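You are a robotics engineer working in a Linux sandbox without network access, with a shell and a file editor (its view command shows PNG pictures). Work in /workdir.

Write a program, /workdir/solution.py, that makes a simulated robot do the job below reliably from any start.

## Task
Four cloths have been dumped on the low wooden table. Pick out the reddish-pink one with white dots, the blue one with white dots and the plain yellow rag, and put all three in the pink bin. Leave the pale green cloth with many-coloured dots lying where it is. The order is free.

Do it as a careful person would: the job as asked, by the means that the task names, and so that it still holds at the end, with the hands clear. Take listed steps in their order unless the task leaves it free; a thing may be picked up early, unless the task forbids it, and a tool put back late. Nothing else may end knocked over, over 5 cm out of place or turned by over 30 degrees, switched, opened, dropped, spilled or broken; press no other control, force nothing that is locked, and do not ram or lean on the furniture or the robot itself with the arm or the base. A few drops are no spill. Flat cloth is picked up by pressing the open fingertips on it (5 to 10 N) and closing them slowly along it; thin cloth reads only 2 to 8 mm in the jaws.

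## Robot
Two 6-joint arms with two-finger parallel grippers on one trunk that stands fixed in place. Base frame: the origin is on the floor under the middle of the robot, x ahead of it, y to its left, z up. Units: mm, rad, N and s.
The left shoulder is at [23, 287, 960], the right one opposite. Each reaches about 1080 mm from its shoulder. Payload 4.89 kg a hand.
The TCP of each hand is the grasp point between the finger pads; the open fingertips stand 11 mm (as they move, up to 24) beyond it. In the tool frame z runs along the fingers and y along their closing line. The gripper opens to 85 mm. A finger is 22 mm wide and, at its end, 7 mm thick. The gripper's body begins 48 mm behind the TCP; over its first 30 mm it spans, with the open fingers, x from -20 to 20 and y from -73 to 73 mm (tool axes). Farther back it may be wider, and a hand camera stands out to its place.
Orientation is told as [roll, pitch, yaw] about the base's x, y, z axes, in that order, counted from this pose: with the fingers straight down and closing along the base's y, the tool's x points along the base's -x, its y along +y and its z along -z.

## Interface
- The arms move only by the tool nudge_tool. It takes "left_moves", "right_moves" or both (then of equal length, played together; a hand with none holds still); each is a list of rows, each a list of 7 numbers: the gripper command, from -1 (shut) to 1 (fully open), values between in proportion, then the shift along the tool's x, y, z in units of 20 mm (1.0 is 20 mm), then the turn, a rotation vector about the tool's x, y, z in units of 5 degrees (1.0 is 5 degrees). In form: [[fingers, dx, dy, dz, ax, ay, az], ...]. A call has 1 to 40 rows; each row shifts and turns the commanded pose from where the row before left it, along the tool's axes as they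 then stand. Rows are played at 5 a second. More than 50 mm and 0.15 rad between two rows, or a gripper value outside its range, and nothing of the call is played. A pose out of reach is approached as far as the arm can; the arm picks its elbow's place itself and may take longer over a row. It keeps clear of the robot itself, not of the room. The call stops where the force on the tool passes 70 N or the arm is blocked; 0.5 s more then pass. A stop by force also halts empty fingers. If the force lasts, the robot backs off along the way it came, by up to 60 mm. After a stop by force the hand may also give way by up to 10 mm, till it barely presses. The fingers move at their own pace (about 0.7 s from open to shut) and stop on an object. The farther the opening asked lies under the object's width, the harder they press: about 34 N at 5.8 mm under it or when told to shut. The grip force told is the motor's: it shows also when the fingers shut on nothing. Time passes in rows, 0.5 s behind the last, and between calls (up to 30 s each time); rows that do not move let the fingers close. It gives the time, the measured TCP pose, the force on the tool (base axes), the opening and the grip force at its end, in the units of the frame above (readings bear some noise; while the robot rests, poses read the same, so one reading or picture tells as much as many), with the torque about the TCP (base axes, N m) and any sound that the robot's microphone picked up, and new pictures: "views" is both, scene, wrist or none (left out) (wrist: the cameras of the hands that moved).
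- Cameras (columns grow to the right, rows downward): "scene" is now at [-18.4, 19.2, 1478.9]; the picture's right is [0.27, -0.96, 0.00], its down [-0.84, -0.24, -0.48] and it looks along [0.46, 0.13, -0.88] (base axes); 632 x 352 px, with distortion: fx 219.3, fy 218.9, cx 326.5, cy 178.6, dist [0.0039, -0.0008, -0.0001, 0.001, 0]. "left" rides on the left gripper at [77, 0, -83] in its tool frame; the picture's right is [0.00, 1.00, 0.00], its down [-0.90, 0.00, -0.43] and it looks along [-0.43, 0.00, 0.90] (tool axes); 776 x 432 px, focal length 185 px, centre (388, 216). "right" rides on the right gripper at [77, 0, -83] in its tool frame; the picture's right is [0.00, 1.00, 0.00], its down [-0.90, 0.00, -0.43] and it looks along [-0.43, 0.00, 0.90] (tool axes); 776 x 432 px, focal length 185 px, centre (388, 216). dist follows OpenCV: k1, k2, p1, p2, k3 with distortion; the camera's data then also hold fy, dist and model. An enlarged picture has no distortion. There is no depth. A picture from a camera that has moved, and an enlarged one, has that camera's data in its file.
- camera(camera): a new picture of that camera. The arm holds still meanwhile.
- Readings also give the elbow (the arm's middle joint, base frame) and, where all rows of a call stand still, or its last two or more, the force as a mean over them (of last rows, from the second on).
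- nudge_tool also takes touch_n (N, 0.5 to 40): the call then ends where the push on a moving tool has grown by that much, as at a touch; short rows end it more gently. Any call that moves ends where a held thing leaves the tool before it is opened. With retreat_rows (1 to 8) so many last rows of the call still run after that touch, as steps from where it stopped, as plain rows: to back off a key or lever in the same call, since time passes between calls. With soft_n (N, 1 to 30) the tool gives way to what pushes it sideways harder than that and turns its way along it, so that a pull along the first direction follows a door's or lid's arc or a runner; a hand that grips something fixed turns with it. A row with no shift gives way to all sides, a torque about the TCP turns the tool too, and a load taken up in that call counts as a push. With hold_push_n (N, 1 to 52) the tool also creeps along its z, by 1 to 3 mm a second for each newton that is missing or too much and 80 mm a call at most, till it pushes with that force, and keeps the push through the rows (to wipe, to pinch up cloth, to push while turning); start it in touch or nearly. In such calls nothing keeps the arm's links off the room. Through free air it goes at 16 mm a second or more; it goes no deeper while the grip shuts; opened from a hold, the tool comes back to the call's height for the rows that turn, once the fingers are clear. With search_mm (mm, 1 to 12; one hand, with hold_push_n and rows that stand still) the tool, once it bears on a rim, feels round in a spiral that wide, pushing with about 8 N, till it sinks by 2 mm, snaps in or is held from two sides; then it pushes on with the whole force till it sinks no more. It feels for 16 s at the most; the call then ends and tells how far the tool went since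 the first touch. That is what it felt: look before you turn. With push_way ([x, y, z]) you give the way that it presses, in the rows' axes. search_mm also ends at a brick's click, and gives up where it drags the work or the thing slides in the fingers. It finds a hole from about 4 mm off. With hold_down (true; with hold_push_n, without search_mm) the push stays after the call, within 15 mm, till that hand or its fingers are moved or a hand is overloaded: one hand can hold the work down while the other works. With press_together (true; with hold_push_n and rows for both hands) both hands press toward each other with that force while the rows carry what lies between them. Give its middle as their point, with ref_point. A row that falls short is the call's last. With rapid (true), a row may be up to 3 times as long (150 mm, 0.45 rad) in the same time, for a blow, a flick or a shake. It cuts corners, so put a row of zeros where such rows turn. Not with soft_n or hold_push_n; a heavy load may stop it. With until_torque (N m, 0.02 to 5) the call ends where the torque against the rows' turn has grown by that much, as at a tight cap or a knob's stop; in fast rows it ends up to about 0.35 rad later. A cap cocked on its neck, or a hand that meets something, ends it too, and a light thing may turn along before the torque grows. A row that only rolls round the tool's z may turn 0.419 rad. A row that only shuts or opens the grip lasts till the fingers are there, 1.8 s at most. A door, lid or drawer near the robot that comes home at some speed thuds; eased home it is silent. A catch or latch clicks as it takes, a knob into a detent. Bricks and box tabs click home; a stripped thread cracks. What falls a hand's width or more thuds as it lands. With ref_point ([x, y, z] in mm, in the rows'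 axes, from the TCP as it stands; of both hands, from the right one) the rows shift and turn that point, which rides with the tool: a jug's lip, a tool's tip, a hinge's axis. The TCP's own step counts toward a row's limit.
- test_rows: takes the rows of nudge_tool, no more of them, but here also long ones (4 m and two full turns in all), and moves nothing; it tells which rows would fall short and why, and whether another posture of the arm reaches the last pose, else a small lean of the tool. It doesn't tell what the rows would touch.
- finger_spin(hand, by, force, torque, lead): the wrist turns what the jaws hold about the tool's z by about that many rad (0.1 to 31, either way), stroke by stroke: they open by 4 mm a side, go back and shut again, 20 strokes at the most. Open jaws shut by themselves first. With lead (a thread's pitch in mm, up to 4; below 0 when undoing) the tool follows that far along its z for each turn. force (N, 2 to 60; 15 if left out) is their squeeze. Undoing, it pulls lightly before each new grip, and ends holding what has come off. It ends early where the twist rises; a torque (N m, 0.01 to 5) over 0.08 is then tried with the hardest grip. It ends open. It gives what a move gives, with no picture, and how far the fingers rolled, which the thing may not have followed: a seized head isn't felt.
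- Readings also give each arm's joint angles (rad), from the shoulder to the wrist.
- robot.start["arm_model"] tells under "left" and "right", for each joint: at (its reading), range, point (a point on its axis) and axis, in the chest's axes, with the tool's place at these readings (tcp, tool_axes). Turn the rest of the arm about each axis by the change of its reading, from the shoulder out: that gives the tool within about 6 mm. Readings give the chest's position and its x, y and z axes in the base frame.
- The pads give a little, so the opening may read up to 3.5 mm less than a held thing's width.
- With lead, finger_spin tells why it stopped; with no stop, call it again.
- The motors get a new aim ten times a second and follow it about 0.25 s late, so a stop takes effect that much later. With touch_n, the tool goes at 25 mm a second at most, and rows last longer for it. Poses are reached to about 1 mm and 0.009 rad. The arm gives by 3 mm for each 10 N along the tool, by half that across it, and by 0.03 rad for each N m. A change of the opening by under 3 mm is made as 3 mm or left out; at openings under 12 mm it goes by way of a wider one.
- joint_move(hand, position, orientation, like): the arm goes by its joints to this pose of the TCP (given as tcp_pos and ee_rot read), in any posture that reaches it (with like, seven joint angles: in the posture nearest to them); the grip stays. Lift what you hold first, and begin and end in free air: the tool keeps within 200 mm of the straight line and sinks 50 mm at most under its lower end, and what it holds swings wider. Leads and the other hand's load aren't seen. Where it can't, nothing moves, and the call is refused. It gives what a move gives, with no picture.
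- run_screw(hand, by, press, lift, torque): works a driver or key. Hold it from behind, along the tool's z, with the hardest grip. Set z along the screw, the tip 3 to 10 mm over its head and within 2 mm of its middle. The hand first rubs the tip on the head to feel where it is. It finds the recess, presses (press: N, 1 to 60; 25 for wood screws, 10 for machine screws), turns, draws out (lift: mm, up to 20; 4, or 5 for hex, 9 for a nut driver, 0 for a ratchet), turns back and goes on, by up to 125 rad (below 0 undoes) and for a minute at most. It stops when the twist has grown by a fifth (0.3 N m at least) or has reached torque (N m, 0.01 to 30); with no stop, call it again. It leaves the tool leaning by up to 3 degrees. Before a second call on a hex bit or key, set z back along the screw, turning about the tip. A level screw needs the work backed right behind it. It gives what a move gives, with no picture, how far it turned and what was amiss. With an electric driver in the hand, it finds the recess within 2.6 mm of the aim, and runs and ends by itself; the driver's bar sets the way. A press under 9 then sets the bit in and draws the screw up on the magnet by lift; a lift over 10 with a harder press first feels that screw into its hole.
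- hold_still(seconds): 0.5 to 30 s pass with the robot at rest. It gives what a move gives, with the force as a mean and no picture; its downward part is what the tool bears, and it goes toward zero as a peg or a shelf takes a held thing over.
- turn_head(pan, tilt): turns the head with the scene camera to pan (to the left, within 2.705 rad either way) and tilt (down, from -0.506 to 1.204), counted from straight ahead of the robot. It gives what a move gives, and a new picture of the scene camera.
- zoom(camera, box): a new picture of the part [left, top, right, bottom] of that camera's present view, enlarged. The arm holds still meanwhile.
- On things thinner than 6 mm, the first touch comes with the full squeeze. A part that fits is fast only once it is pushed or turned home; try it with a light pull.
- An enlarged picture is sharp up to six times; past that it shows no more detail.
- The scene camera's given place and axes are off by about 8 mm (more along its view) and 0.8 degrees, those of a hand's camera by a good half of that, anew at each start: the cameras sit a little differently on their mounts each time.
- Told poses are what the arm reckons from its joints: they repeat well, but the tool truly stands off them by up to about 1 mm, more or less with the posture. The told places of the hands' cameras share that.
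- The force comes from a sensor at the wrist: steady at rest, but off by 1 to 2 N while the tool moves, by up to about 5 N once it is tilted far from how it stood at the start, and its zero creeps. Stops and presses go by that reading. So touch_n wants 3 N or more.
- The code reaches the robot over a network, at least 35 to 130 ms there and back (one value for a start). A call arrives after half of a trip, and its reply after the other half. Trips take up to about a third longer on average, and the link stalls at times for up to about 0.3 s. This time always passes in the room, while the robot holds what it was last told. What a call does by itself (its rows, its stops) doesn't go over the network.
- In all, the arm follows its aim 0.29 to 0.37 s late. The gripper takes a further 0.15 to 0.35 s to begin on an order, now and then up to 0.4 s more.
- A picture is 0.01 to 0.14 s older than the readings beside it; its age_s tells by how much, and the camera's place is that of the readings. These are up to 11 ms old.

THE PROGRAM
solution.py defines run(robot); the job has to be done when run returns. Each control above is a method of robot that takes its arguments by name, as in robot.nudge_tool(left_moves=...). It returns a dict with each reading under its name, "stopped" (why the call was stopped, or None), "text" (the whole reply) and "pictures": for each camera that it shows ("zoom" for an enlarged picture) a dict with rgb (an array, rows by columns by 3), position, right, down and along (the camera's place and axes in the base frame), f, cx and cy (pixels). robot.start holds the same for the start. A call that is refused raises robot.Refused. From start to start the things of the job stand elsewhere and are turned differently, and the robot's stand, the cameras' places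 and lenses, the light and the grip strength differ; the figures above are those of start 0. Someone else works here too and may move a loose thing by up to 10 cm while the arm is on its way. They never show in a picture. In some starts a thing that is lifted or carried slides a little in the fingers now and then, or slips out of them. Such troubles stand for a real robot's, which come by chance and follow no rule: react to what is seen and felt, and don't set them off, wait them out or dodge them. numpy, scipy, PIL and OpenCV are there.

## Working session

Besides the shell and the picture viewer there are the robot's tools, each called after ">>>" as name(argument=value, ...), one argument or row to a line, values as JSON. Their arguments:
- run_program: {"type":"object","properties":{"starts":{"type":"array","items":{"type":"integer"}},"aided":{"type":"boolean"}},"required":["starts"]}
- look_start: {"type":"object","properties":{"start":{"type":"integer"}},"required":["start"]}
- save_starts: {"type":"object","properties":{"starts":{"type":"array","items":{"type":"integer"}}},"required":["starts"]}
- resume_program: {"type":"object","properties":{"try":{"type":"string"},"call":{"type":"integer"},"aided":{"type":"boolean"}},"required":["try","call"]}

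Start 0 reads:
time_s: 0.0
left_tcp_pos: [696.3, 105.4, 827.9]
left_ee_rot: [-0.002, 0.0, 0.0]
left_wrist_force: [0.0, 0.0, 0.0]
left_moment: [0.0, 0.0, 0.0]
left_grip_width: 85.3
left_finger_force: 0.1
left_joint angles: [0.269, 0.691, 0.0, 1.468, 2.161, 1.569, 0.269]
left_elbow: [319.0, 341.0, 1287.9]
right_tcp_pos: [632.9, -496.7, 842.0]
right_ee_rot: [0.0, 0.0, 0.0]
right_wrist_force: [0.0, 0.0, 0.0]
right_moment: [0.0, 0.0, 0.0]
right_grip_width: 85.3
right_finger_force: 0.0
right_joint angles: [-0.367, 0.419, 0.0, 1.892, 2.311, 1.571, -0.367]
right_elbow: [223.2, -475.0, 1348.0]
chest position: [0.1, 0.0, 960.1]
chest axes: [[1.0, -0.0002, 0.0], [0.0002, 1.0, 0.0], [0.0, 0.0, 1.0]]
head pan, tilt: [0.276, 1.07]
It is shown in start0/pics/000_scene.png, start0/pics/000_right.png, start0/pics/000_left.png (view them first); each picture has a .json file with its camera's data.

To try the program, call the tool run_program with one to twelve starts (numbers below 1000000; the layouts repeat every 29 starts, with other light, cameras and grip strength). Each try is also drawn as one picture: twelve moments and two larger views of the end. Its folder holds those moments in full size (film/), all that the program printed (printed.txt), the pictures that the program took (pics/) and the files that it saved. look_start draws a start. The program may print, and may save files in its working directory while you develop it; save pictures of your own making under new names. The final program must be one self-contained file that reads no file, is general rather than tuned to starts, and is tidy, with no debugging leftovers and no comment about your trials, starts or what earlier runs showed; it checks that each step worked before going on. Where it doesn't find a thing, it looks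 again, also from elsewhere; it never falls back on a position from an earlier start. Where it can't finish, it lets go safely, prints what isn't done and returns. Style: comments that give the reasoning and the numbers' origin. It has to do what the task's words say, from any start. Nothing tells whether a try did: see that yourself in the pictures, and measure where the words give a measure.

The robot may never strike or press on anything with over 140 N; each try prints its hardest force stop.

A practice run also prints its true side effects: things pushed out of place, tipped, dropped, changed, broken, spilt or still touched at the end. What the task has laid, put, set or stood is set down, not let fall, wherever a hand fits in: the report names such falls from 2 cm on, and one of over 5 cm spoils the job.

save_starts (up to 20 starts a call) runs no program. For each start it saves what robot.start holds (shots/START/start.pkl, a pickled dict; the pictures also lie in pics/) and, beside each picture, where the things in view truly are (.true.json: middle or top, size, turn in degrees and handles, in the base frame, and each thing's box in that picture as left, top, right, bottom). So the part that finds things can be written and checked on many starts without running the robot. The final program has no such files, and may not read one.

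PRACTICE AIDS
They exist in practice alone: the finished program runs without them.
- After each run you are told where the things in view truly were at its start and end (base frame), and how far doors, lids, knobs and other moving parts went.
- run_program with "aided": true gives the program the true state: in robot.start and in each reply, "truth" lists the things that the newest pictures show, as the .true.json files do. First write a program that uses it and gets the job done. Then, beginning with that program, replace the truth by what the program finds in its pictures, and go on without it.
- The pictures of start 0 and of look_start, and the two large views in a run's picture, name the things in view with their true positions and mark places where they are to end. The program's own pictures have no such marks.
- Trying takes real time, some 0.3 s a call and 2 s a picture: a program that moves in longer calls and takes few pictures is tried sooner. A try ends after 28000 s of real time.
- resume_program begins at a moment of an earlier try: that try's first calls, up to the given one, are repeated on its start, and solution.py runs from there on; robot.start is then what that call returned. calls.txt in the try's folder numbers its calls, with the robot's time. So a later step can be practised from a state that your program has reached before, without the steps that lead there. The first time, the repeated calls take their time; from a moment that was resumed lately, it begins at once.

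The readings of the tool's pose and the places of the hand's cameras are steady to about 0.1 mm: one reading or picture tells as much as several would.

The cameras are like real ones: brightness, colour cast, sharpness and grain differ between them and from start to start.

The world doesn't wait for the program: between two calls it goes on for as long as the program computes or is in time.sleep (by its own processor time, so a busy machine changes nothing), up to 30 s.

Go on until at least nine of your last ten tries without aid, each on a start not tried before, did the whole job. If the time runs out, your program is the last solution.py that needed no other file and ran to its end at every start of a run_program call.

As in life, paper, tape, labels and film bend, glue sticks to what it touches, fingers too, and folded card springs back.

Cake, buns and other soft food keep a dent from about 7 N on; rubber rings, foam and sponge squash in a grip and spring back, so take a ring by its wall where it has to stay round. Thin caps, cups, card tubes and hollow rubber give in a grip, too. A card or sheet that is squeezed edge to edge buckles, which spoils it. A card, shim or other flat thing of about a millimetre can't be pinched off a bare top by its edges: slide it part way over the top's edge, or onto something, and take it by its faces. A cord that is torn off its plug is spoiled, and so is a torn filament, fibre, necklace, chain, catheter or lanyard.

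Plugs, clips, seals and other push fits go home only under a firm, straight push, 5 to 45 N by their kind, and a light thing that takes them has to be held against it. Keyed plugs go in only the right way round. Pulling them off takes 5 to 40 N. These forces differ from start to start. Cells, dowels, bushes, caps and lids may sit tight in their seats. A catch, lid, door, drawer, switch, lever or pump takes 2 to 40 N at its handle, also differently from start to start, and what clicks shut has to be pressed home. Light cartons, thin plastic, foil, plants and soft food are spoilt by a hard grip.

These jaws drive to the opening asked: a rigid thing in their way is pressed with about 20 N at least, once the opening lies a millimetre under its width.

```bash
cd /workdir; ls -laR . | head -50; for f in start0/pics/*.json; do echo $f; cat $f; echo; done; nproc; free -g; python3 -c "import cv2, scipy, numpy; print(cv2.__version__, scipy.__version__, numpy.__version__)"
```

```text
.:
total 16
drwxr-xr-x  4 agent agent 4096 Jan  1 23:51 .
drwxr-xr-x 22 root  root  4096 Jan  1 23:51 ..
drwxr-xr-x  2 agent agent 4096 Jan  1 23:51 pics
drwxr-xr-x  3 agent agent 4096 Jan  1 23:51 start0

./pics:
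total 8
drwxr-xr-x 2 agent agent 4096 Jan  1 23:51 .
drwxr-xr-x 4 agent agent 4096 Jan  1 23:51 ..

./start0:
total 12
drwxr-xr-x 3 agent agent 4096 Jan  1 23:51 .
drwxr-xr-x 4 agent agent 4096 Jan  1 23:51 ..
drwxr-xr-x 2 agent agent 4096 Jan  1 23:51 pics

./start0/pics:
total 1288
drwxr-xr-x 2 agent agent   4096 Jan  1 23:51 .
drwxr-xr-x 3 agent agent   4096 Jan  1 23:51 ..
-rw-r--r-- 1 agent agent    193 Jan  1  1970 000_left.json
-rw-r--r-- 1 agent agent 484336 Jan  1  1970 000_left.png
-rw-r--r-- 1 agent agent    190 Jan  1  1970 000_right.json
-rw-r--r-- 1 agent agent 470171 Jan  1  1970 000_right.png
-rw-r--r-- 1 agent agent    273 Jan  1  1970 000_scene.json
-rw-r--r-- 1 agent agent 336332 Jan  1  1970 000_scene.png
start0/pics/000_left.json
{"position": [619.1, 106.5, 911.6], "right": [0.0001, 1.0, -0.0009], "down": [0.9025, 0.0002, 0.4306], "along": [0.4306, -0.0008, -0.9025], "f": 184.8, "cx": 388.0, "cy": 216.0, "age_s": 0.026}
start0/pics/000_right.json
{"position": [556.7, -496.2, 924.8], "right": [-0.0001, 1.0, 0.0012], "down": [0.9028, -0.0004, 0.43], "along": [0.43, 0.0011, -0.9028], "f": 184.8, "cx": 388.0, "cy": 216.0, "age_s": 0.034}
start0/pics/000_scene.json
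{"position": [-18.4, 19.2, 1478.9], "right": [0.2721, -0.9623, 0.0], "down": [-0.8437, -0.2386, -0.4809], "along": [0.4628, 0.1308, -0.8768], "f": 219.3, "cx": 326.5, "cy": 178.6, "fy": 218.9, "dist": [0.0039, -0.0008, -0.0001, 0.001, 0], "model": "radial", "age_s": 0.033}
2
               total        used        free      shared  buff/cache   available
Mem:               3           0           3           0           0           3
Swap:              0           0           0
4.12.0 1.16.1 2.3.5
```

View /workdir/start0/pics/000_scene.png

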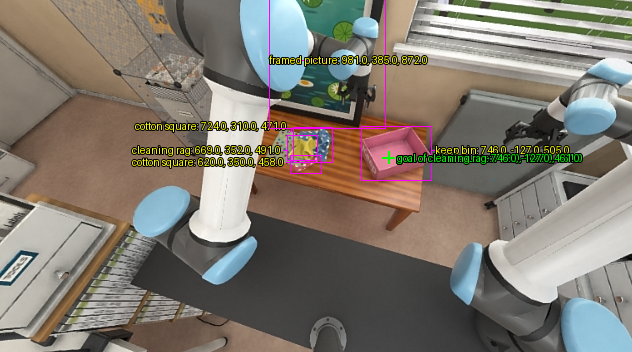

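View /workdir/start0/pics/000_left.png

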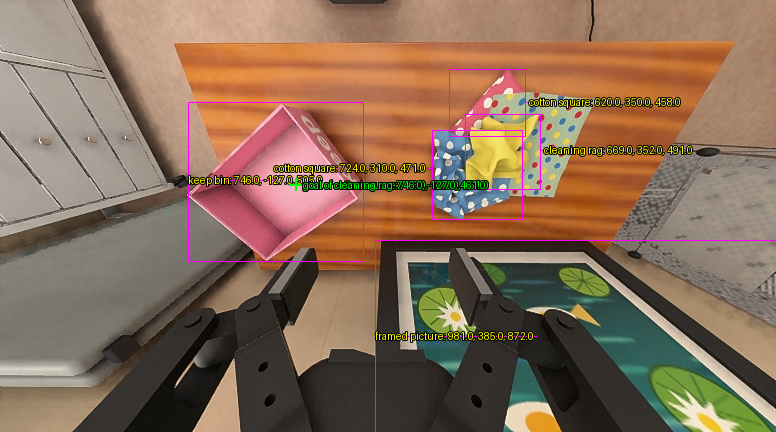

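View /workdir/start0/pics/000_right.png

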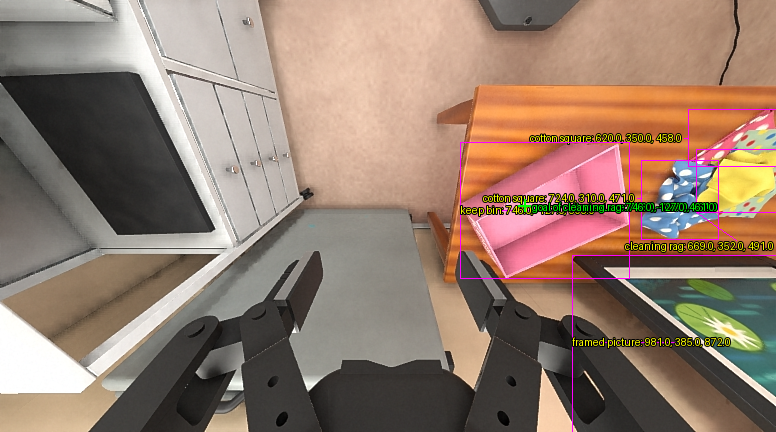

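>>> save_starts(
  starts=[0,1,2,3,4,5,6,7,8,9,10,11,12,13,14,15,16,17,18,19],
)

```text
shots/0: start.pkl, pics/000_scene.true.json, pics/000_right.true.json, pics/000_left.true.json
shots/1: start.pkl, pics/000_scene.true.json, pics/000_right.true.json, pics/000_left.true.json
shots/2: start.pkl, pics/000_scene.true.json, pics/000_right.true.json, pics/000_left.true.json
shots/3: start.pkl, pics/000_scene.true.json, pics/000_right.true.json, pics/000_left.true.json
shots/4: start.pkl, pics/000_scene.true.json, pics/000_right.true.json, pics/000_left.true.json
shots/5: start.pkl, pics/000_scene.true.json, pics/000_right.true.json, pics/000_left.true.json
shots/6: start.pkl, pics/000_scene.true.json, pics/000_right.true.json, pics/000_left.true.json
shots/7: start.pkl, pics/000_scene.true.json, pics/000_right.true.json, pics/000_left.true.json
shots/8: start.pkl, pics/000_scene.true.json, pics/000_right.true.json, pics/000_left.true.json
shots/9: start.pkl, pics/000_scene.true.json, pics/000_right.true.json, pics/000_left.true.json
shots/10: start.pkl, pics/000_scene.true.json, pics/000_right.true.json, pics/000_left.true.json
shots/11: start.pkl, pics/000_scene.true.json, pics/000_right.true.json, pics/000_left.true.json
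shots/12: start.pkl, pics/000_scene.true.json, pics/000_right.true.json, pics/000_left.true.json
shots/13: start.pkl, pics/000_scene.true.json, pics/000_right.true.json, pics/000_left.true.json
shots/14: start.pkl, pics/000_scene.true.json, pics/000_right.true.json, pics/000_left.true.json
shots/15: start.pkl, pics/000_scene.true.json, pics/000_right.true.json, pics/000_left.true.json
shots/16: start.pkl, pics/000_scene.true.json, pics/000_right.true.json, pics/000_left.true.json
shots/17: start.pkl, pics/000_scene.true.json, pics/000_right.true.json, pics/000_left.true.json
shots/18: start.pkl, pics/000_scene.true.json, pics/000_right.true.json, pics/000_left.true.json
shots/19: start.pkl, pics/000_scene.true.json, pics/000_right.true.json, pics/000_left.true.json
```

```bash
cd /workdir; ls shots/0 shots/0/pics; cat shots/0/pics/000_left.true.json; echo; python3 -c "
import pickle
s=pickle.load(open('shots/0/start.pkl','rb'))
for k,v in s.items():
    if k=='pictures':
        for c,p in v.items(): print(c,{a:(b if a!='rgb' else b.shape) for a,b in p.items()})
    else: print(k,repr(v))
"
```

```text
shots/0:
pics
start.pkl

shots/0/pics:
000_left.json
000_left.png
000_left.true.json
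000_right.json
000_right.png
000_right.true.json
000_scene.json
000_scene.png
000_scene.true.json
{"time_s": 0.0, "things": [{"name": "cotton square", "centre": [620.0, 350.0, 458.0], "corners": [[724.0, 362.0, 458.0], [611.0, 457.0, 456.0], [516.0, 342.0, 456.0], [629.0, 242.0, 456.0]], "top_z": 467.0, "own_corners": [[629.0, 242.0, 456.0], [634.0, 247.0, 458.0], [630.0, 249.0, 459.0], [625.0, 249.0, 462.0]], "lies_open": 0.27, "box": [449, 69, 525, 136]}, {"name": "keep bin", "centre": [746.0, -127.0, 505.0], "size": [200.0, 280.0, 100.0], "yaw": -146.0, "tilt": 0, "foot_top_z": [455.0, 555.0], "box": [188, 102, 363, 261]}, {"name": "cotton square", "centre": [724.0, 310.0, 471.0], "corners": [[808.0, 236.0, 457.0], [792.0, 415.0, 456.0], [624.0, 410.0, 461.0], [624.0, 214.0, 456.0]], "top_z": 497.0, "own_corners": [[624.0, 410.0, 461.0], [624.0, 214.0, 456.0], [817.0, 290.0, 456.0], [792.0, 415.0, 456.0]], "lies_open": 0.42, "box": [432, 130, 522, 219]}, {"name": "cleaning rag", "centre": [669.0, 352.0, 491.0], "corners": [[733.0, 290.0, 491.0], [733.0, 432.0, 457.0], [594.0, 426.0, 468.0], [619.0, 286.0, 480.0]], "top_z": 538.0, "own_corners": [[594.0, 426.0, 468.0], [618.0, 290.0, 460.0], [733.0, 290.0, 491.0], [733.0, 432.0, 457.0]], "lies_open": 0.46, "box": [465, 114, 540, 189]}, {"name": "framed picture", "centre": [981.0, 385.0, 872.0], "size": [595.0, 20.0, 840.0], "yaw": -90.0, "tilt": 8, "foot_top_z": [455.0, 1289.0], "box": [375, 240, 776, 432]}]}
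stopped None
text 'time_s: 0.0\nleft_tcp_pos: [696.3, 105.4, 827.9]\nleft_ee_rot: [-0.002, 0.0, 0.0]\nleft_wrist_force: [0.0, 0.0, 0.0]\nleft_moment: [0.0, 0.0, 0.0]\nleft_grip_width: 85.3\nleft_finger_force: 0.1\nleft_joint angles: [0.269, 0.691, 0.0, 1.468, 2.161, 1.569, 0.269]\nleft_elbow: [319.0, 341.0, 1287.9]\nright_tcp_pos: [632.9, -496.7, 842.0]\nright_ee_rot: [0.0, 0.0, 0.0]\nright_wrist_force: [0.0, 0.0, 0.0]\nright_moment: [0.0, 0.0, 0.0]\nright_grip_width: 85.3\nright_finger_force: 0.0\nright_joint angles: [-0.367, 0.419, 0.0, 1.892, 2.311, 1.571, -0.367]\nright_elbow: [223.2, -475.0, 1348.0]\nchest position: [0.1, 0.0, 960.1]\nchest axes: [[1.0, -0.0002, 0.0], [0.0002, 1.0, 0.0], [0.0, 0.0, 1.0]]\nhead pan, tilt: [0.276, 1.07]'
time_s 0.0
left_tcp_pos [696.3, 105.4, 827.9]
left_ee_rot [-0.002, 0.0, 0.0]
left_wrist_force [0.0, 0.0, 0.0]
left_moment [0.0, 0.0, 0.0]
left_grip_width 85.3
left_finger_force 0.1
left_joint angles [0.269, 0.691, 0.0, 1.468, 2.161, 1.569, 0.269]
left_elbow [319.0, 341.0, 1287.9]
right_tcp_pos [632.9, -496.7, 842.0]
right_ee_rot [0.0, 0.0, 0.0]
right_wrist_force [0.0, 0.0, 0.0]
right_moment [0.0, 0.0, 0.0]
right_grip_width 85.3
right_finger_force 0.0
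right_joint angles [-0.367, 0.419, 0.0, 1.892, 2.311, 1.571, -0.367]
right_elbow [223.2, -475.0, 1348.0]
chest position [0.1, 0.0, 960.1]
chest axes [[1.0, -0.0002, 0.0], [0.0002, 1.0, 0.0], [0.0, 0.0, 1.0]]
head pan, tilt [0.276, 1.07]
scene {'position': array([ -18.4,   19.2, 1478.9]), 'right': array([ 0.2721, -0.9623,  0.    ]), 'down': array([-0.8437, -0.2386, -0.4809]), 'along': array([ 0.4628,  0.1308, -0.8768]), 'f': 219.3, 'cx': 326.5, 'cy': 178.6, 'fy': 218.9, 'dist': array([ 0.0039, -0.0008, -0.0001,  0.001 ,  0.    ]), 'model': 'radial', 'age_s': 0.033, 'rgb': (352, 632, 3)}
right {'position': array([ 556.7, -496.2,  924.8]), 'right': array([-1.0e-04,  1.0e+00,  1.2e-03]), 'down': array([ 9.028e-01, -4.000e-04,  4.300e-01]), 'along': array([ 0.43  ,  0.0011, -0.9028]), 'f': 184.8, 'cx': 388.0, 'cy': 216.0, 'age_s': 0.034, 'rgb': (432, 776, 3)}
left {'position': array([619.1, 106.5, 911.6]), 'right': array([ 1.e-04,  1.e+00, -9.e-04]), 'down': array([9.025e-01, 2.000e-04, 4.306e-01]), 'along': array([ 4.306e-01, -8.000e-04, -9.025e-01]), 'f': 184.8, 'cx': 388.0, 'cy': 216.0, 'age_s': 0.026, 'rgb': (432, 776, 3)}
arm_model {'left': {'at': [0.26878, 0.69063, 0.0, 1.46869, 2.16019, 1.56975, 0.26843], 'range': [[-2.96706, 2.96706], [-1.65806, 1.95477], [0.0, 0.0], [0.03491, 2.86234], [-1.15192, 4.76475], [-2.96706, 2.96706], [-3.05433, 3.05433]], 'point': [[60.0, 420.0, 0.0], [23.4, 286.9, 0.0], [23.4, 286.9, 0.0], [319.2, 341.4, 327.6], [633.5, 254.8, 110.0], [599.8, 132.4, 110.0], [696.3, 105.7, 10.1]], 'axis': [[0.0, 0.0, -1.0], [0.2655, 0.9641, 0.0], [0.0, 0.0, 0.0], [0.2655, 0.9641, 0.0], [-0.2655, -0.9641, 0.0], [0.9641, -0.2655, 0.0008], [-0.0005, 0.0013, 1.0]], 'slides': [False, False, False, False, False, False, False], 'tcp': [696.3, 105.5, -132.0], 'tool_axes':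 [[-1.0, 0.0004, -0.0005], [0.0004, 1.0, -0.0013], [0.0005, -0.0013, -1.0]]}, 'right': {'at': [-0.36722, 0.41818, 0.0, 1.89264, 2.31064, 1.57062, -0.36704], 'range': [[-2.96706, 2.96706], [-1.65806, 1.95477], [0.0, 0.0], [0.03491, 2.86234], [-1.15192, 4.76475], [-2.96706, 2.96706], [-3.05433, 3.05433]], 'point': [[60.0, -420.0, 0.0], [109.5, -291.2, 0.0], [109.5, -291.2, 0.0], [223.6, -475.4, 388.4], [493.8, -579.4, 124.1], [539.4, -460.8, 124.1], [632.7, -496.7, 24.1]], 'axis': [[0.0, 0.0, 1.0], [0.359, 0.9333, 0.0], [0.0, 0.0, 0.0], [0.359, 0.9333, 0.0], [-0.359, -0.9333, 0.0], [-0.9333, 0.359, 0.0], [0.0001, 0.0002, -1.0]], 'slides': [False, False, False, False, False, False, False], 'tcp': [632.7, -496.7, -117.9], 'tool_axes': [[-1.0, 0.0002, -0.0001], [0.0002, 1.0, 0.0002], [0.0001, 0.0002, -1.0]]}}
```

```bash
cd /workdir; cat > sheet.py <<'E'
import sys,cv2,numpy as np
def sheet(files,out,cols=3,scale=1.0,labels=None):
    ims=[cv2.imread(f) if isinstance(f,str) else f for f in files]
    h=max(i.shape[0] for i in ims); w=max(i.shape[1] for i in ims)
    rows=(len(ims)+cols-1)//cols
    S=np.zeros((rows*h,cols*w,3),np.uint8)
    for k,i in enumerate(ims):
        i=i.copy()
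        cv2.putText(i,str(labels[k] if labels else k),(5,22),0,0.8,(0,255,255),2)
        S[k//cols*h:k//cols*h+i.shape[0],k%cols*w:k%cols*w+i.shape[1]]=i
    if scale!=1: S=cv2.resize(S,None,fx=scale,fy=scale,interpolation=cv2.INTER_AREA)
    cv2.imwrite(out,S)
E
mkdir -p v; python3 -c "
from sheet import *
import json,pickle
sheet([f'shots/{i}/pics/000_scene.png' for i in range(12)],'v/s.jpg',3,1)
sheet([f'shots/{i}/pics/000_left.png' for i in range(12)],'v/l.jpg',3,0.8)
for i in range(20):
    s=pickle.load(open(f'shots/{i}/start.pkl','rb'))
    print(i,s['left_tcp_pos'],s['right_tcp_pos'],s['chest position'],s['head pan, tilt'],s['left_ee_rot'])
    for t in json.load(open(f'shots/{i}/pics/000_scene.true.json'))['things']:
        print('    ',t['name'],t['centre'],t.get('size',''),t.get('yaw',''),t.get('top_z',t.get('foot_top_z')),t.get('lies_open',''))
"
```

```text
0 [696.3, 105.4, 827.9] [632.9, -496.7, 842.0] [0.1, 0.0, 960.1] [0.276, 1.07] [-0.002, 0.0, 0.0]
     cotton square [620.0, 350.0, 458.0]   467.0 0.27
     keep bin [746.0, -127.0, 505.0] [200.0, 280.0, 100.0] -146.0 [455.0, 555.0] 
     cotton square [724.0, 310.0, 471.0]   497.0 0.42
     cleaning rag [669.0, 352.0, 491.0]   538.0 0.46
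     framed picture [981.0, 385.0, 872.0] [595.0, 20.0, 840.0] -90.0 [455.0, 1289.0] 
1 [648.4, 263.3, 793.5] [702.6, -364.7, 806.4] [-0.1, -0.1, 960.1] [0.086, 1.091] [-0.002, 0.0, 0.0]
     cotton square [670.0, 400.0, 458.0]   467.0 0.27
     keep bin [696.0, 2.0, 505.0] [200.0, 280.0, 100.0] 120.0 [455.0, 555.0] 
     cotton square [774.0, 360.0, 471.0]   497.0 0.42
     cleaning rag [719.0, 402.0, 491.0]   538.0 0.46
     painting cloth [718.0, 478.0, 458.0]   470.0 1.0
     framed picture [1031.0, 435.0, 872.0] [595.0, 20.0, 840.0] -90.0 [455.0, 1289.0] 
2 [650.3, 368.6, 828.4] [645.3, -235.8, 799.9] [-0.0, 0.0, 960.0] [0.236, 1.122] [0.0, 0.0, 0.0]
     cotton square [720.0, 400.0, 458.0]   467.0 0.27
     keep bin [842.0, 87.0, 505.0] [200.0, 280.0, 100.0] -155.0 [455.0, 555.0] 
     cotton square [824.0, 360.0, 471.0]   497.0 0.42
     cleaning rag [769.0, 402.0, 491.0]   538.0 0.46
     painting cloth [768.0, 478.0, 458.0]   470.0 1.0
     framed picture [1081.0, 435.0, 872.0] [595.0, 20.0, 840.0] -90.0 [455.0, 1289.0] 
3 [631.9, 298.1, 822.8] [619.3, -320.3, 846.6] [0.0, -0.1, 960.2] [0.093, 1.114] [0.0, -0.002, 0.0]
     cotton square [720.0, 350.0, 458.0]   467.0 0.27
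     keep bin [764.0, 5.0, 505.0] [200.0, 280.0, 100.0] -23.0 [455.0, 555.0] 
     cotton square [824.0, 310.0, 471.0]   497.0 0.42
     cleaning rag [769.0, 352.0, 491.0]   538.0 0.46
     painting cloth [768.0, 428.0, 458.0]   470.0 1.0
4 [727.0, 281.5, 772.1] [578.5, -203.7, 874.8] [0.1, -0.1, 959.9] [0.257, 0.864] [0.0, 0.0, 0.0]
     cotton square [670.0, 400.0, 458.0]   467.0 0.27
     keep bin [695.0, 27.0, 505.0] [200.0, 280.0, 100.0] -88.0 [455.0, 555.0] 
     cotton square [774.0, 360.0, 471.0]   497.0 0.42
     cleaning rag [719.0, 402.0, 491.0]   538.0 0.46
     framed picture [1031.0, 435.0, 872.0] [595.0, 20.0, 840.0] -90.0 [455.0, 1289.0] 
     painting cloth [718.0, 478.0, 458.0]   470.0 1.0
5 [713.9, 252.1, 810.9] [580.1, -372.5, 796.1] [-0.2, -0.2, 960.0] [0.274, 1.077] [0.002, 0.002, 0.002]
     cotton square [670.0, 450.0, 458.0]   467.0 0.27
     keep bin [796.0, -67.0, 505.0] [200.0, 280.0, 100.0] -89.0 [455.0, 555.0] 
     cotton square [774.0, 410.0, 471.0]   497.0 0.42
     cleaning rag [719.0, 452.0, 491.0]   538.0 0.46
     framed picture [1031.0, 485.0, 872.0] [595.0, 20.0, 840.0] -90.0 [455.0, 1289.0] 
     painting cloth [718.0, 528.0, 458.0]   470.0 1.0
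6 [648.0, 189.0, 868.7] [510.9, -330.6, 873.7] [-0.1, 0.1, 960.1] [0.202, 0.857] [0.0, 0.0, 0.0]
     cotton square [720.0, 450.0, 458.0]   467.0 0.27
     keep bin [720.0, -83.0, 505.0] [200.0, 280.0, 100.0] -96.0 [455.0, 555.0] 
     cotton square [824.0, 410.0, 471.0]   497.0 0.42
     cleaning rag [769.0, 452.0, 491.0]   538.0 0.46
7 [635.2, 215.8, 773.9] [690.7, -278.5, 778.1] [0.1, 0.1, 959.9] [0.604, 0.836] [0.0, 0.002, 0.0]
     cotton square [670.0, 400.0, 458.0]   467.0 0.27
     keep bin [673.0, -11.0, 505.0] [200.0, 280.0, 100.0] 91.0 [455.0, 555.0] 
     cotton square [774.0, 360.0, 471.0]   497.0 0.42
     cleaning rag [719.0, 402.0, 491.0]   538.0 0.46
     painting cloth [718.0, 478.0, 458.0]   470.0 1.0
8 [681.3, 188.1, 836.8] [543.4, -350.5, 803.2] [0.0, 0.1, 960.1] [0.435, 1.044] [0.0, 0.0, 0.0]
     cotton square [670.0, 400.0, 458.0]   467.0 0.27
     keep bin [846.0, -102.0, 505.0] [200.0, 280.0, 100.0] -148.0 [455.0, 555.0] 
     cotton square [774.0, 360.0, 471.0]   497.0 0.42
     cleaning rag [719.0, 402.0, 491.0]   538.0 0.46
     framed picture [1031.0, 435.0, 872.0] [595.0, 20.0, 840.0] -90.0 [455.0, 1289.0] 
9 [638.1, 169.7, 851.2] [601.8, -244.7, 830.0] [-0.1, 0.1, 960.0] [0.44, 0.819] [-0.002, 0.0, -0.002]
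     cotton square [670.0, 400.0, 458.0]   467.0 0.27
     keep bin [803.0, -67.0, 505.0] [200.0, 280.0, 100.0] -172.0 [455.0, 555.0] 
     cotton square [774.0, 360.0, 471.0]   497.0 0.42
     cleaning rag [719.0, 402.0, 491.0]   538.0 0.46
10 [692.0, 238.3, 795.1] [609.1, -279.9, 829.0] [-0.0, 0.0, 960.0] [-0.208, 0.949] [0.0, 0.0, 0.0]
     cotton square [670.0, 400.0, 458.0]   467.0 0.27
     keep bin [757.0, -52.0, 505.0] [200.0, 280.0, 100.0] 129.0 [455.0, 555.0] 
     cotton square [774.0, 360.0, 471.0]   497.0 0.42
     cleaning rag [719.0, 402.0, 491.0]   538.0 0.46
     framed picture [1031.0, 435.0, 872.0] [595.0, 20.0, 840.0] -90.0 [455.0, 1289.0] 
     painting cloth [718.0, 478.0, 458.0]   470.0 1.0
11 [561.2, 281.2, 852.8] [627.8, -154.4, 868.0] [0.1, 0.0, 959.9] [-0.096, 0.909] [0.0, 0.0, 0.0]
     cotton square [670.0, 400.0, 458.0]   467.0 0.27
     keep bin [828.0, 134.0, 505.0] [200.0, 280.0, 100.0] -173.0 [455.0, 555.0] 
     cotton square [774.0, 360.0, 471.0]   497.0 0.41
     cleaning rag [720.0, 404.0, 490.0]   539.0 0.44
12 [629.7, 453.8, 797.0] [662.8, -67.3, 803.7] [0.1, 0.1, 960.1] [0.274, 0.916] [0.0, 0.0, 0.0]
     cotton square [670.0, 450.0, 458.0]   467.0 0.27
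     keep bin [681.0, 141.0, 505.0] [200.0, 280.0, 100.0] -123.0 [455.0, 555.0] 
     cotton square [774.0, 410.0, 471.0]   497.0 0.42
     cleaning rag [719.0, 452.0, 491.0]   538.0 0.46
     painting cloth [718.0, 528.0, 458.0]   470.0 1.0
     framed picture [1031.0, 485.0, 872.0] [595.0, 20.0, 840.0] -90.0 [455.0, 1289.0] 
13 [598.5, 494.2, 845.4] [612.2, -156.8, 827.6] [-0.0, 0.1, 960.1] [0.461, 0.887] [0.0, 0.0, 0.0]
     cotton square [670.0, 400.0, 458.0]   467.0 0.27
     keep bin [769.0, 165.0, 505.0] [200.0, 280.0, 100.0] -96.0 [455.0, 555.0] 
     cotton square [774.0, 360.0, 471.0]   497.0 0.41
     cleaning rag [719.0, 404.0, 490.0]   537.0 0.45
     painting cloth [718.0, 478.0, 458.0]   470.0 1.0
     framed picture [1031.0, 435.0, 872.0] [595.0, 20.0, 840.0] -90.0 [455.0, 1289.0] 
14 [617.7, 402.3, 869.3] [695.1, -192.8, 786.4] [-0.0, -0.1, 960.1] [0.539, 0.897] [0.0, 0.0, 0.0]
     cotton square [620.0, 450.0, 458.0]   467.0 0.27
     keep bin [590.0, 70.0, 505.0] [200.0, 280.0, 100.0] -81.0 [455.0, 555.0] 
     cotton square [724.0, 410.0, 471.0]   497.0 0.42
     cleaning rag [669.0, 452.0, 491.0]   538.0 0.46
     framed picture [981.0, 485.0, 872.0] [595.0, 20.0, 840.0] -90.0 [455.0, 1289.0] 
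     painting cloth [668.0, 528.0, 458.0]   470.0 1.0
15 [629.6, 312.2, 846.3] [562.7, -213.8, 826.6] [0.1, 0.1, 959.8] [0.188, 1.124] [0.002, -0.002, -0.002]
     cotton square [670.0, 450.0, 458.0]   467.0 0.27
     keep bin [642.0, 20.0, 505.0] [200.0, 280.0, 100.0] 138.0 [455.0, 555.0] 
     cotton square [774.0, 410.0, 471.0]   497.0 0.42
     cleaning rag [719.0, 452.0, 491.0]   538.0 0.46
     framed picture [1031.0, 485.0, 872.0] [595.0, 20.0, 840.0] -90.0 [455.0, 1289.0] 
16 [605.5, 227.3, 826.5] [690.7, -395.2, 827.0] [0.1, 0.1, 959.9] [0.304, 1.096] [0.0, 0.0, 0.0]
     cotton square [670.0, 400.0, 458.0]   467.0 0.27
     keep bin [803.0, -82.0, 505.0] [200.0, 280.0, 100.0] -47.0 [455.0, 555.0] 
     cotton square [774.0, 360.0, 471.0]   497.0 0.42
     cleaning rag [719.0, 402.0, 491.0]   538.0 0.46
17 [573.7, 283.6, 817.1] [641.8, -267.6, 869.1] [0.1, -0.1, 959.9] [-0.044, 0.801] [0.0, 0.0, 0.0]
     cotton square [620.0, 450.0, 458.0]   467.0 0.27
     keep bin [614.0, 33.0, 505.0] [200.0, 280.0, 100.0] 124.0 [455.0, 555.0] 
     cotton square [724.0, 410.0, 471.0]   497.0 0.42
     cleaning rag [669.0, 452.0, 491.0]   538.0 0.46
     painting cloth [668.0, 528.0, 458.0]   470.0 1.0
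18 [770.6, 190.6, 789.1] [491.3, -332.0, 798.2] [0.1, -0.0, 960.0] [-0.026, 0.995] [0.0, 0.0, 0.0]
     cotton square [620.0, 400.0, 458.0]   467.0 0.27
     keep bin [753.0, -179.0, 505.0] [200.0, 280.0, 100.0] 92.0 [455.0, 555.0] 
     cotton square [724.0, 360.0, 471.0]   497.0 0.42
     cleaning rag [669.0, 402.0, 491.0]   538.0 0.46
     framed picture [981.0, 435.0, 872.0] [595.0, 20.0, 840.0] -90.0 [455.0, 1289.0] 
19 [598.8, 244.3, 809.2] [739.9, -299.9, 837.1] [0.2, 0.1, 960.1] [0.113, 0.88] [0.0, 0.0, 0.0]
     cotton square [670.0, 400.0, 458.0]   467.0 0.27
     keep bin [697.0, 7.0, 505.0] [200.0, 280.0, 100.0] -91.0 [455.0, 555.0] 
     cotton square [774.0, 360.0, 471.0]   497.0 0.42
     cleaning rag [719.0, 402.0, 491.0]   538.0 0.46
     painting cloth [718.0, 478.0, 458.0]   470.0 1.0
```

View /workdir/v/s.jpg

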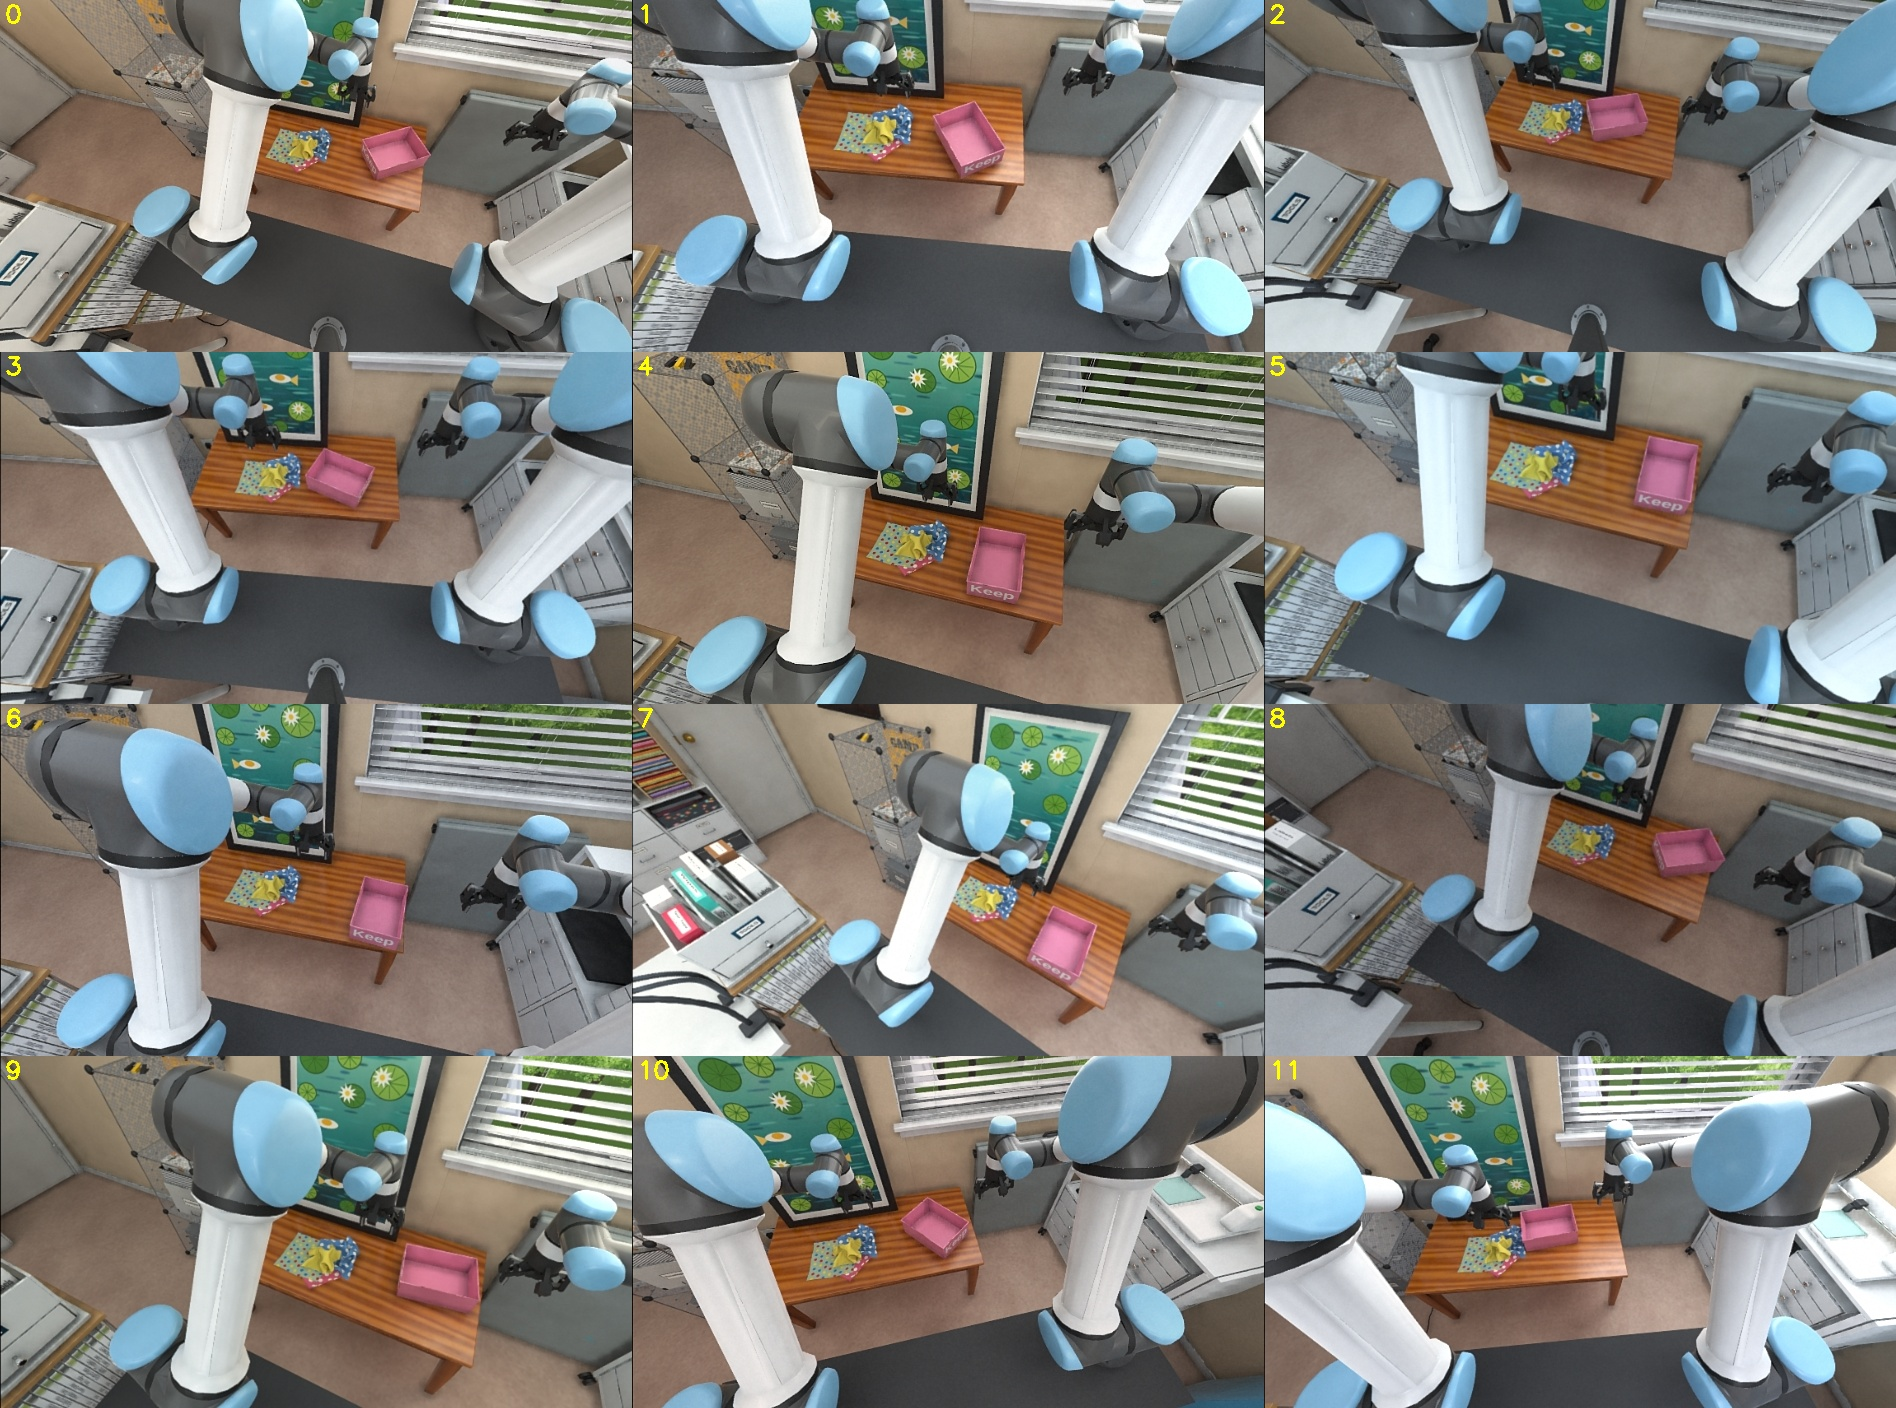

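View /workdir/v/l.jpg

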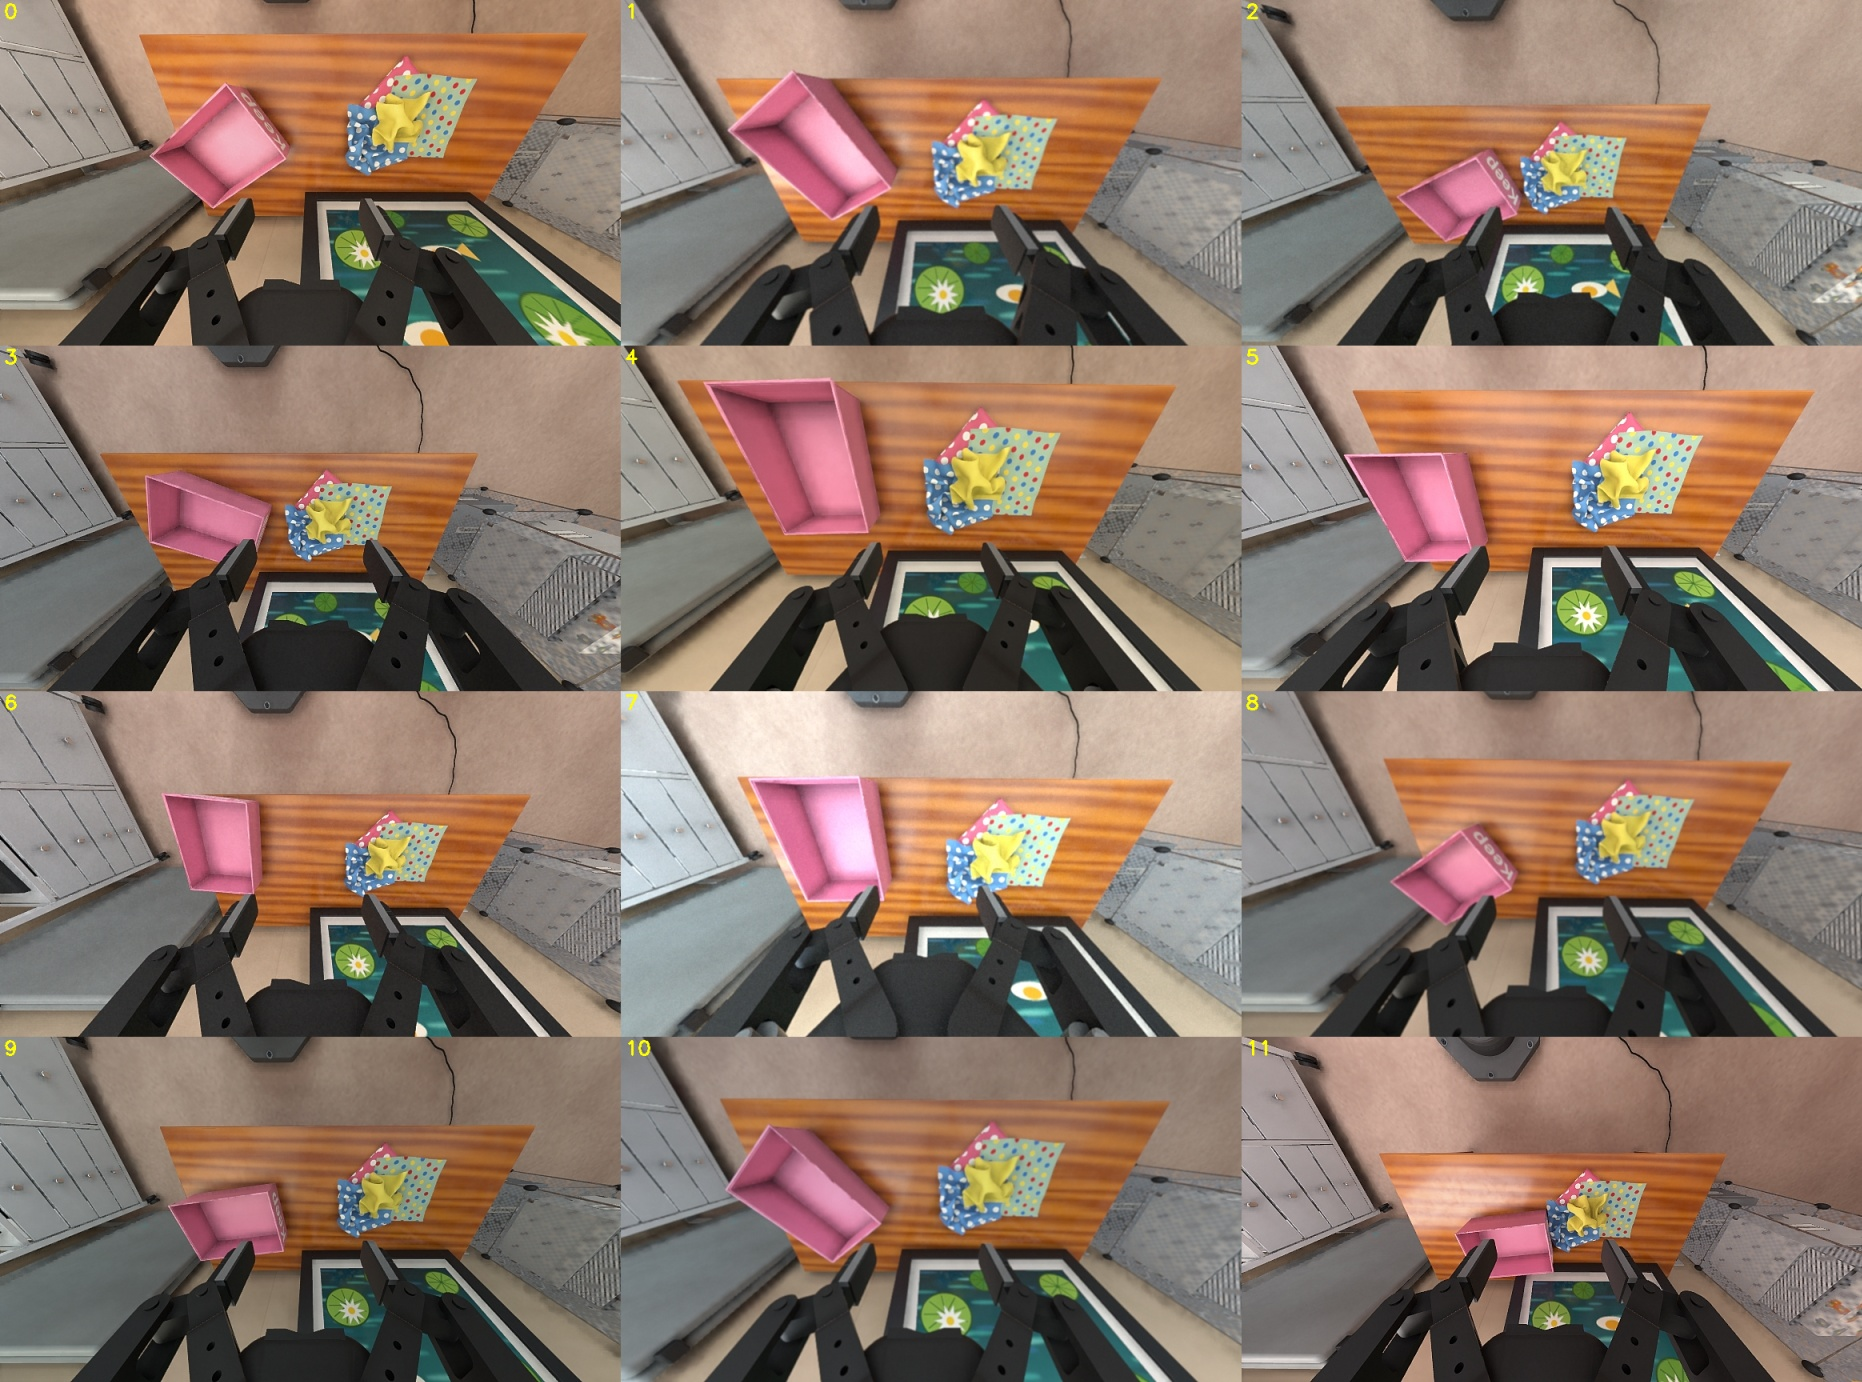

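```bash
cd /workdir; cat shots/1/pics/000_scene.true.json; echo; cat > solution.py <<'E'
import numpy as np
from scipy.spatial.transform import Rotation as Rot
R0=np.diag([-1.,1,-1])
def pose(r,h):
    return np.array(r[h+'_tcp_pos']), Rot.from_euler('xyz',r[h+'_ee_rot']).as_matrix()@R0
def rows(p,R,p2,R2,g,step=30):
    rv=Rot.from_matrix(R.T@R2).as_rotvec()
    n=int(max(1,np.ceil(np.linalg.norm(p2-p)/step),np.ceil(np.linalg.norm(rv)/0.12)))
    out=[]
    for i in range(n):
        Ri=R@Rot.from_rotvec(rv*i/n).as_matrix()
        out.append([g,*(Ri.T@(p2-p)/n/20),*(rv/n/np.radians(5))])
    return [[float(x) for x in r] for r in out]
def run(robot):
    r=robot.start
    T={t['name']+str(i):t for i,t in enumerate(r['truth'])} if isinstance(r['truth'],list) else r['truth']
    print(r['truth'])
    c=np.array([t for t in r['truth'] if t['name']=='cleaning rag'][0]['centre'])
    for tgt,pitch in [((c[0]+20,c[1],700),0.0),((c[0]+20,c[1],620),0.0),((c[0]-40,c[1],680),0.44),((c[0]-40,c[1]-100,680),0.44)]:
        p,R=pose(r,'left')
        R2=Rot.from_euler('y',pitch).as_matrix()@R0
        m=rows(p,R,np.array(tgt),R2,1)
        print(robot.test_rows(left_moves=m))
        r=robot.nudge_tool(left_moves=m,views='wrist')
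        print(r['text']); print(r.keys())
        z=robot.zoom(camera='left',box=[238,66,538,316])
        print(z['text'],{k:(v if k!='rgb' else v.shape) for k,v in z['pictures']['zoom'].items()})
    z=robot.zoom(camera='scene',box=[160,70,380,200])
E
```

```text
{"time_s": 0.0, "things": [{"name": "cotton square", "centre": [670.0, 400.0, 458.0], "corners": [[774.0, 412.0, 458.0], [661.0, 507.0, 456.0], [566.0, 392.0, 456.0], [679.0, 292.0, 456.0]], "top_z": 467.0, "own_corners": [[679.0, 292.0, 456.0], [684.0, 297.0, 458.0], [680.0, 299.0, 459.0], [675.0, 299.0, 462.0]], "lies_open": 0.27, "box": [234, 138, 271, 162]}, {"name": "keep bin", "centre": [696.0, 2.0, 505.0], "size": [200.0, 280.0, 100.0], "yaw": 120.0, "tilt": 0, "foot_top_z": [455.0, 555.0], "box": [301, 101, 374, 178]}, {"name": "cotton square", "centre": [774.0, 360.0, 471.0], "corners": [[858.0, 286.0, 457.0], [842.0, 465.0, 456.0], [674.0, 460.0, 461.0], [674.0, 264.0, 456.0]], "top_z": 497.0, "own_corners": [[674.0, 460.0, 461.0], [674.0, 264.0, 456.0], [867.0, 340.0, 456.0], [842.0, 465.0, 456.0]], "lies_open": 0.42, "box": [236, 104, 281, 145]}, {"name": "cleaning rag", "centre": [719.0, 402.0, 491.0], "corners": [[783.0, 340.0, 491.0], [783.0, 482.0, 457.0], [644.0, 476.0, 468.0], [669.0, 336.0, 480.0]], "top_z": 538.0, "own_corners": [[644.0, 476.0, 468.0], [668.0, 340.0, 460.0], [783.0, 340.0, 491.0], [783.0, 482.0, 457.0]], "lies_open": 0.46, "box": [229, 115, 264, 145]}, {"name": "painting cloth", "centre": [718.0, 478.0, 458.0], "corners": [[833.0, 588.0, 456.0], [615.0, 593.0, 456.0], [608.0, 374.0, 462.0], [825.0, 368.0, 456.0]], "top_z": 470.0, "own_corners": [[833.0, 588.0, 456.0], [615.0, 593.0, 456.0], [608.0, 374.0, 462.0], [825.0, 368.0, 456.0]], "lies_open": 1.0, "box": [201, 112,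 252, 154]}, {"name": "framed picture", "centre": [1031.0, 435.0, 872.0], "size": [595.0, 20.0, 840.0], "yaw": -90.0, "tilt": 8, "foot_top_z": [455.0, 1289.0], "box": [177, -2, 313, 99]}]}
```

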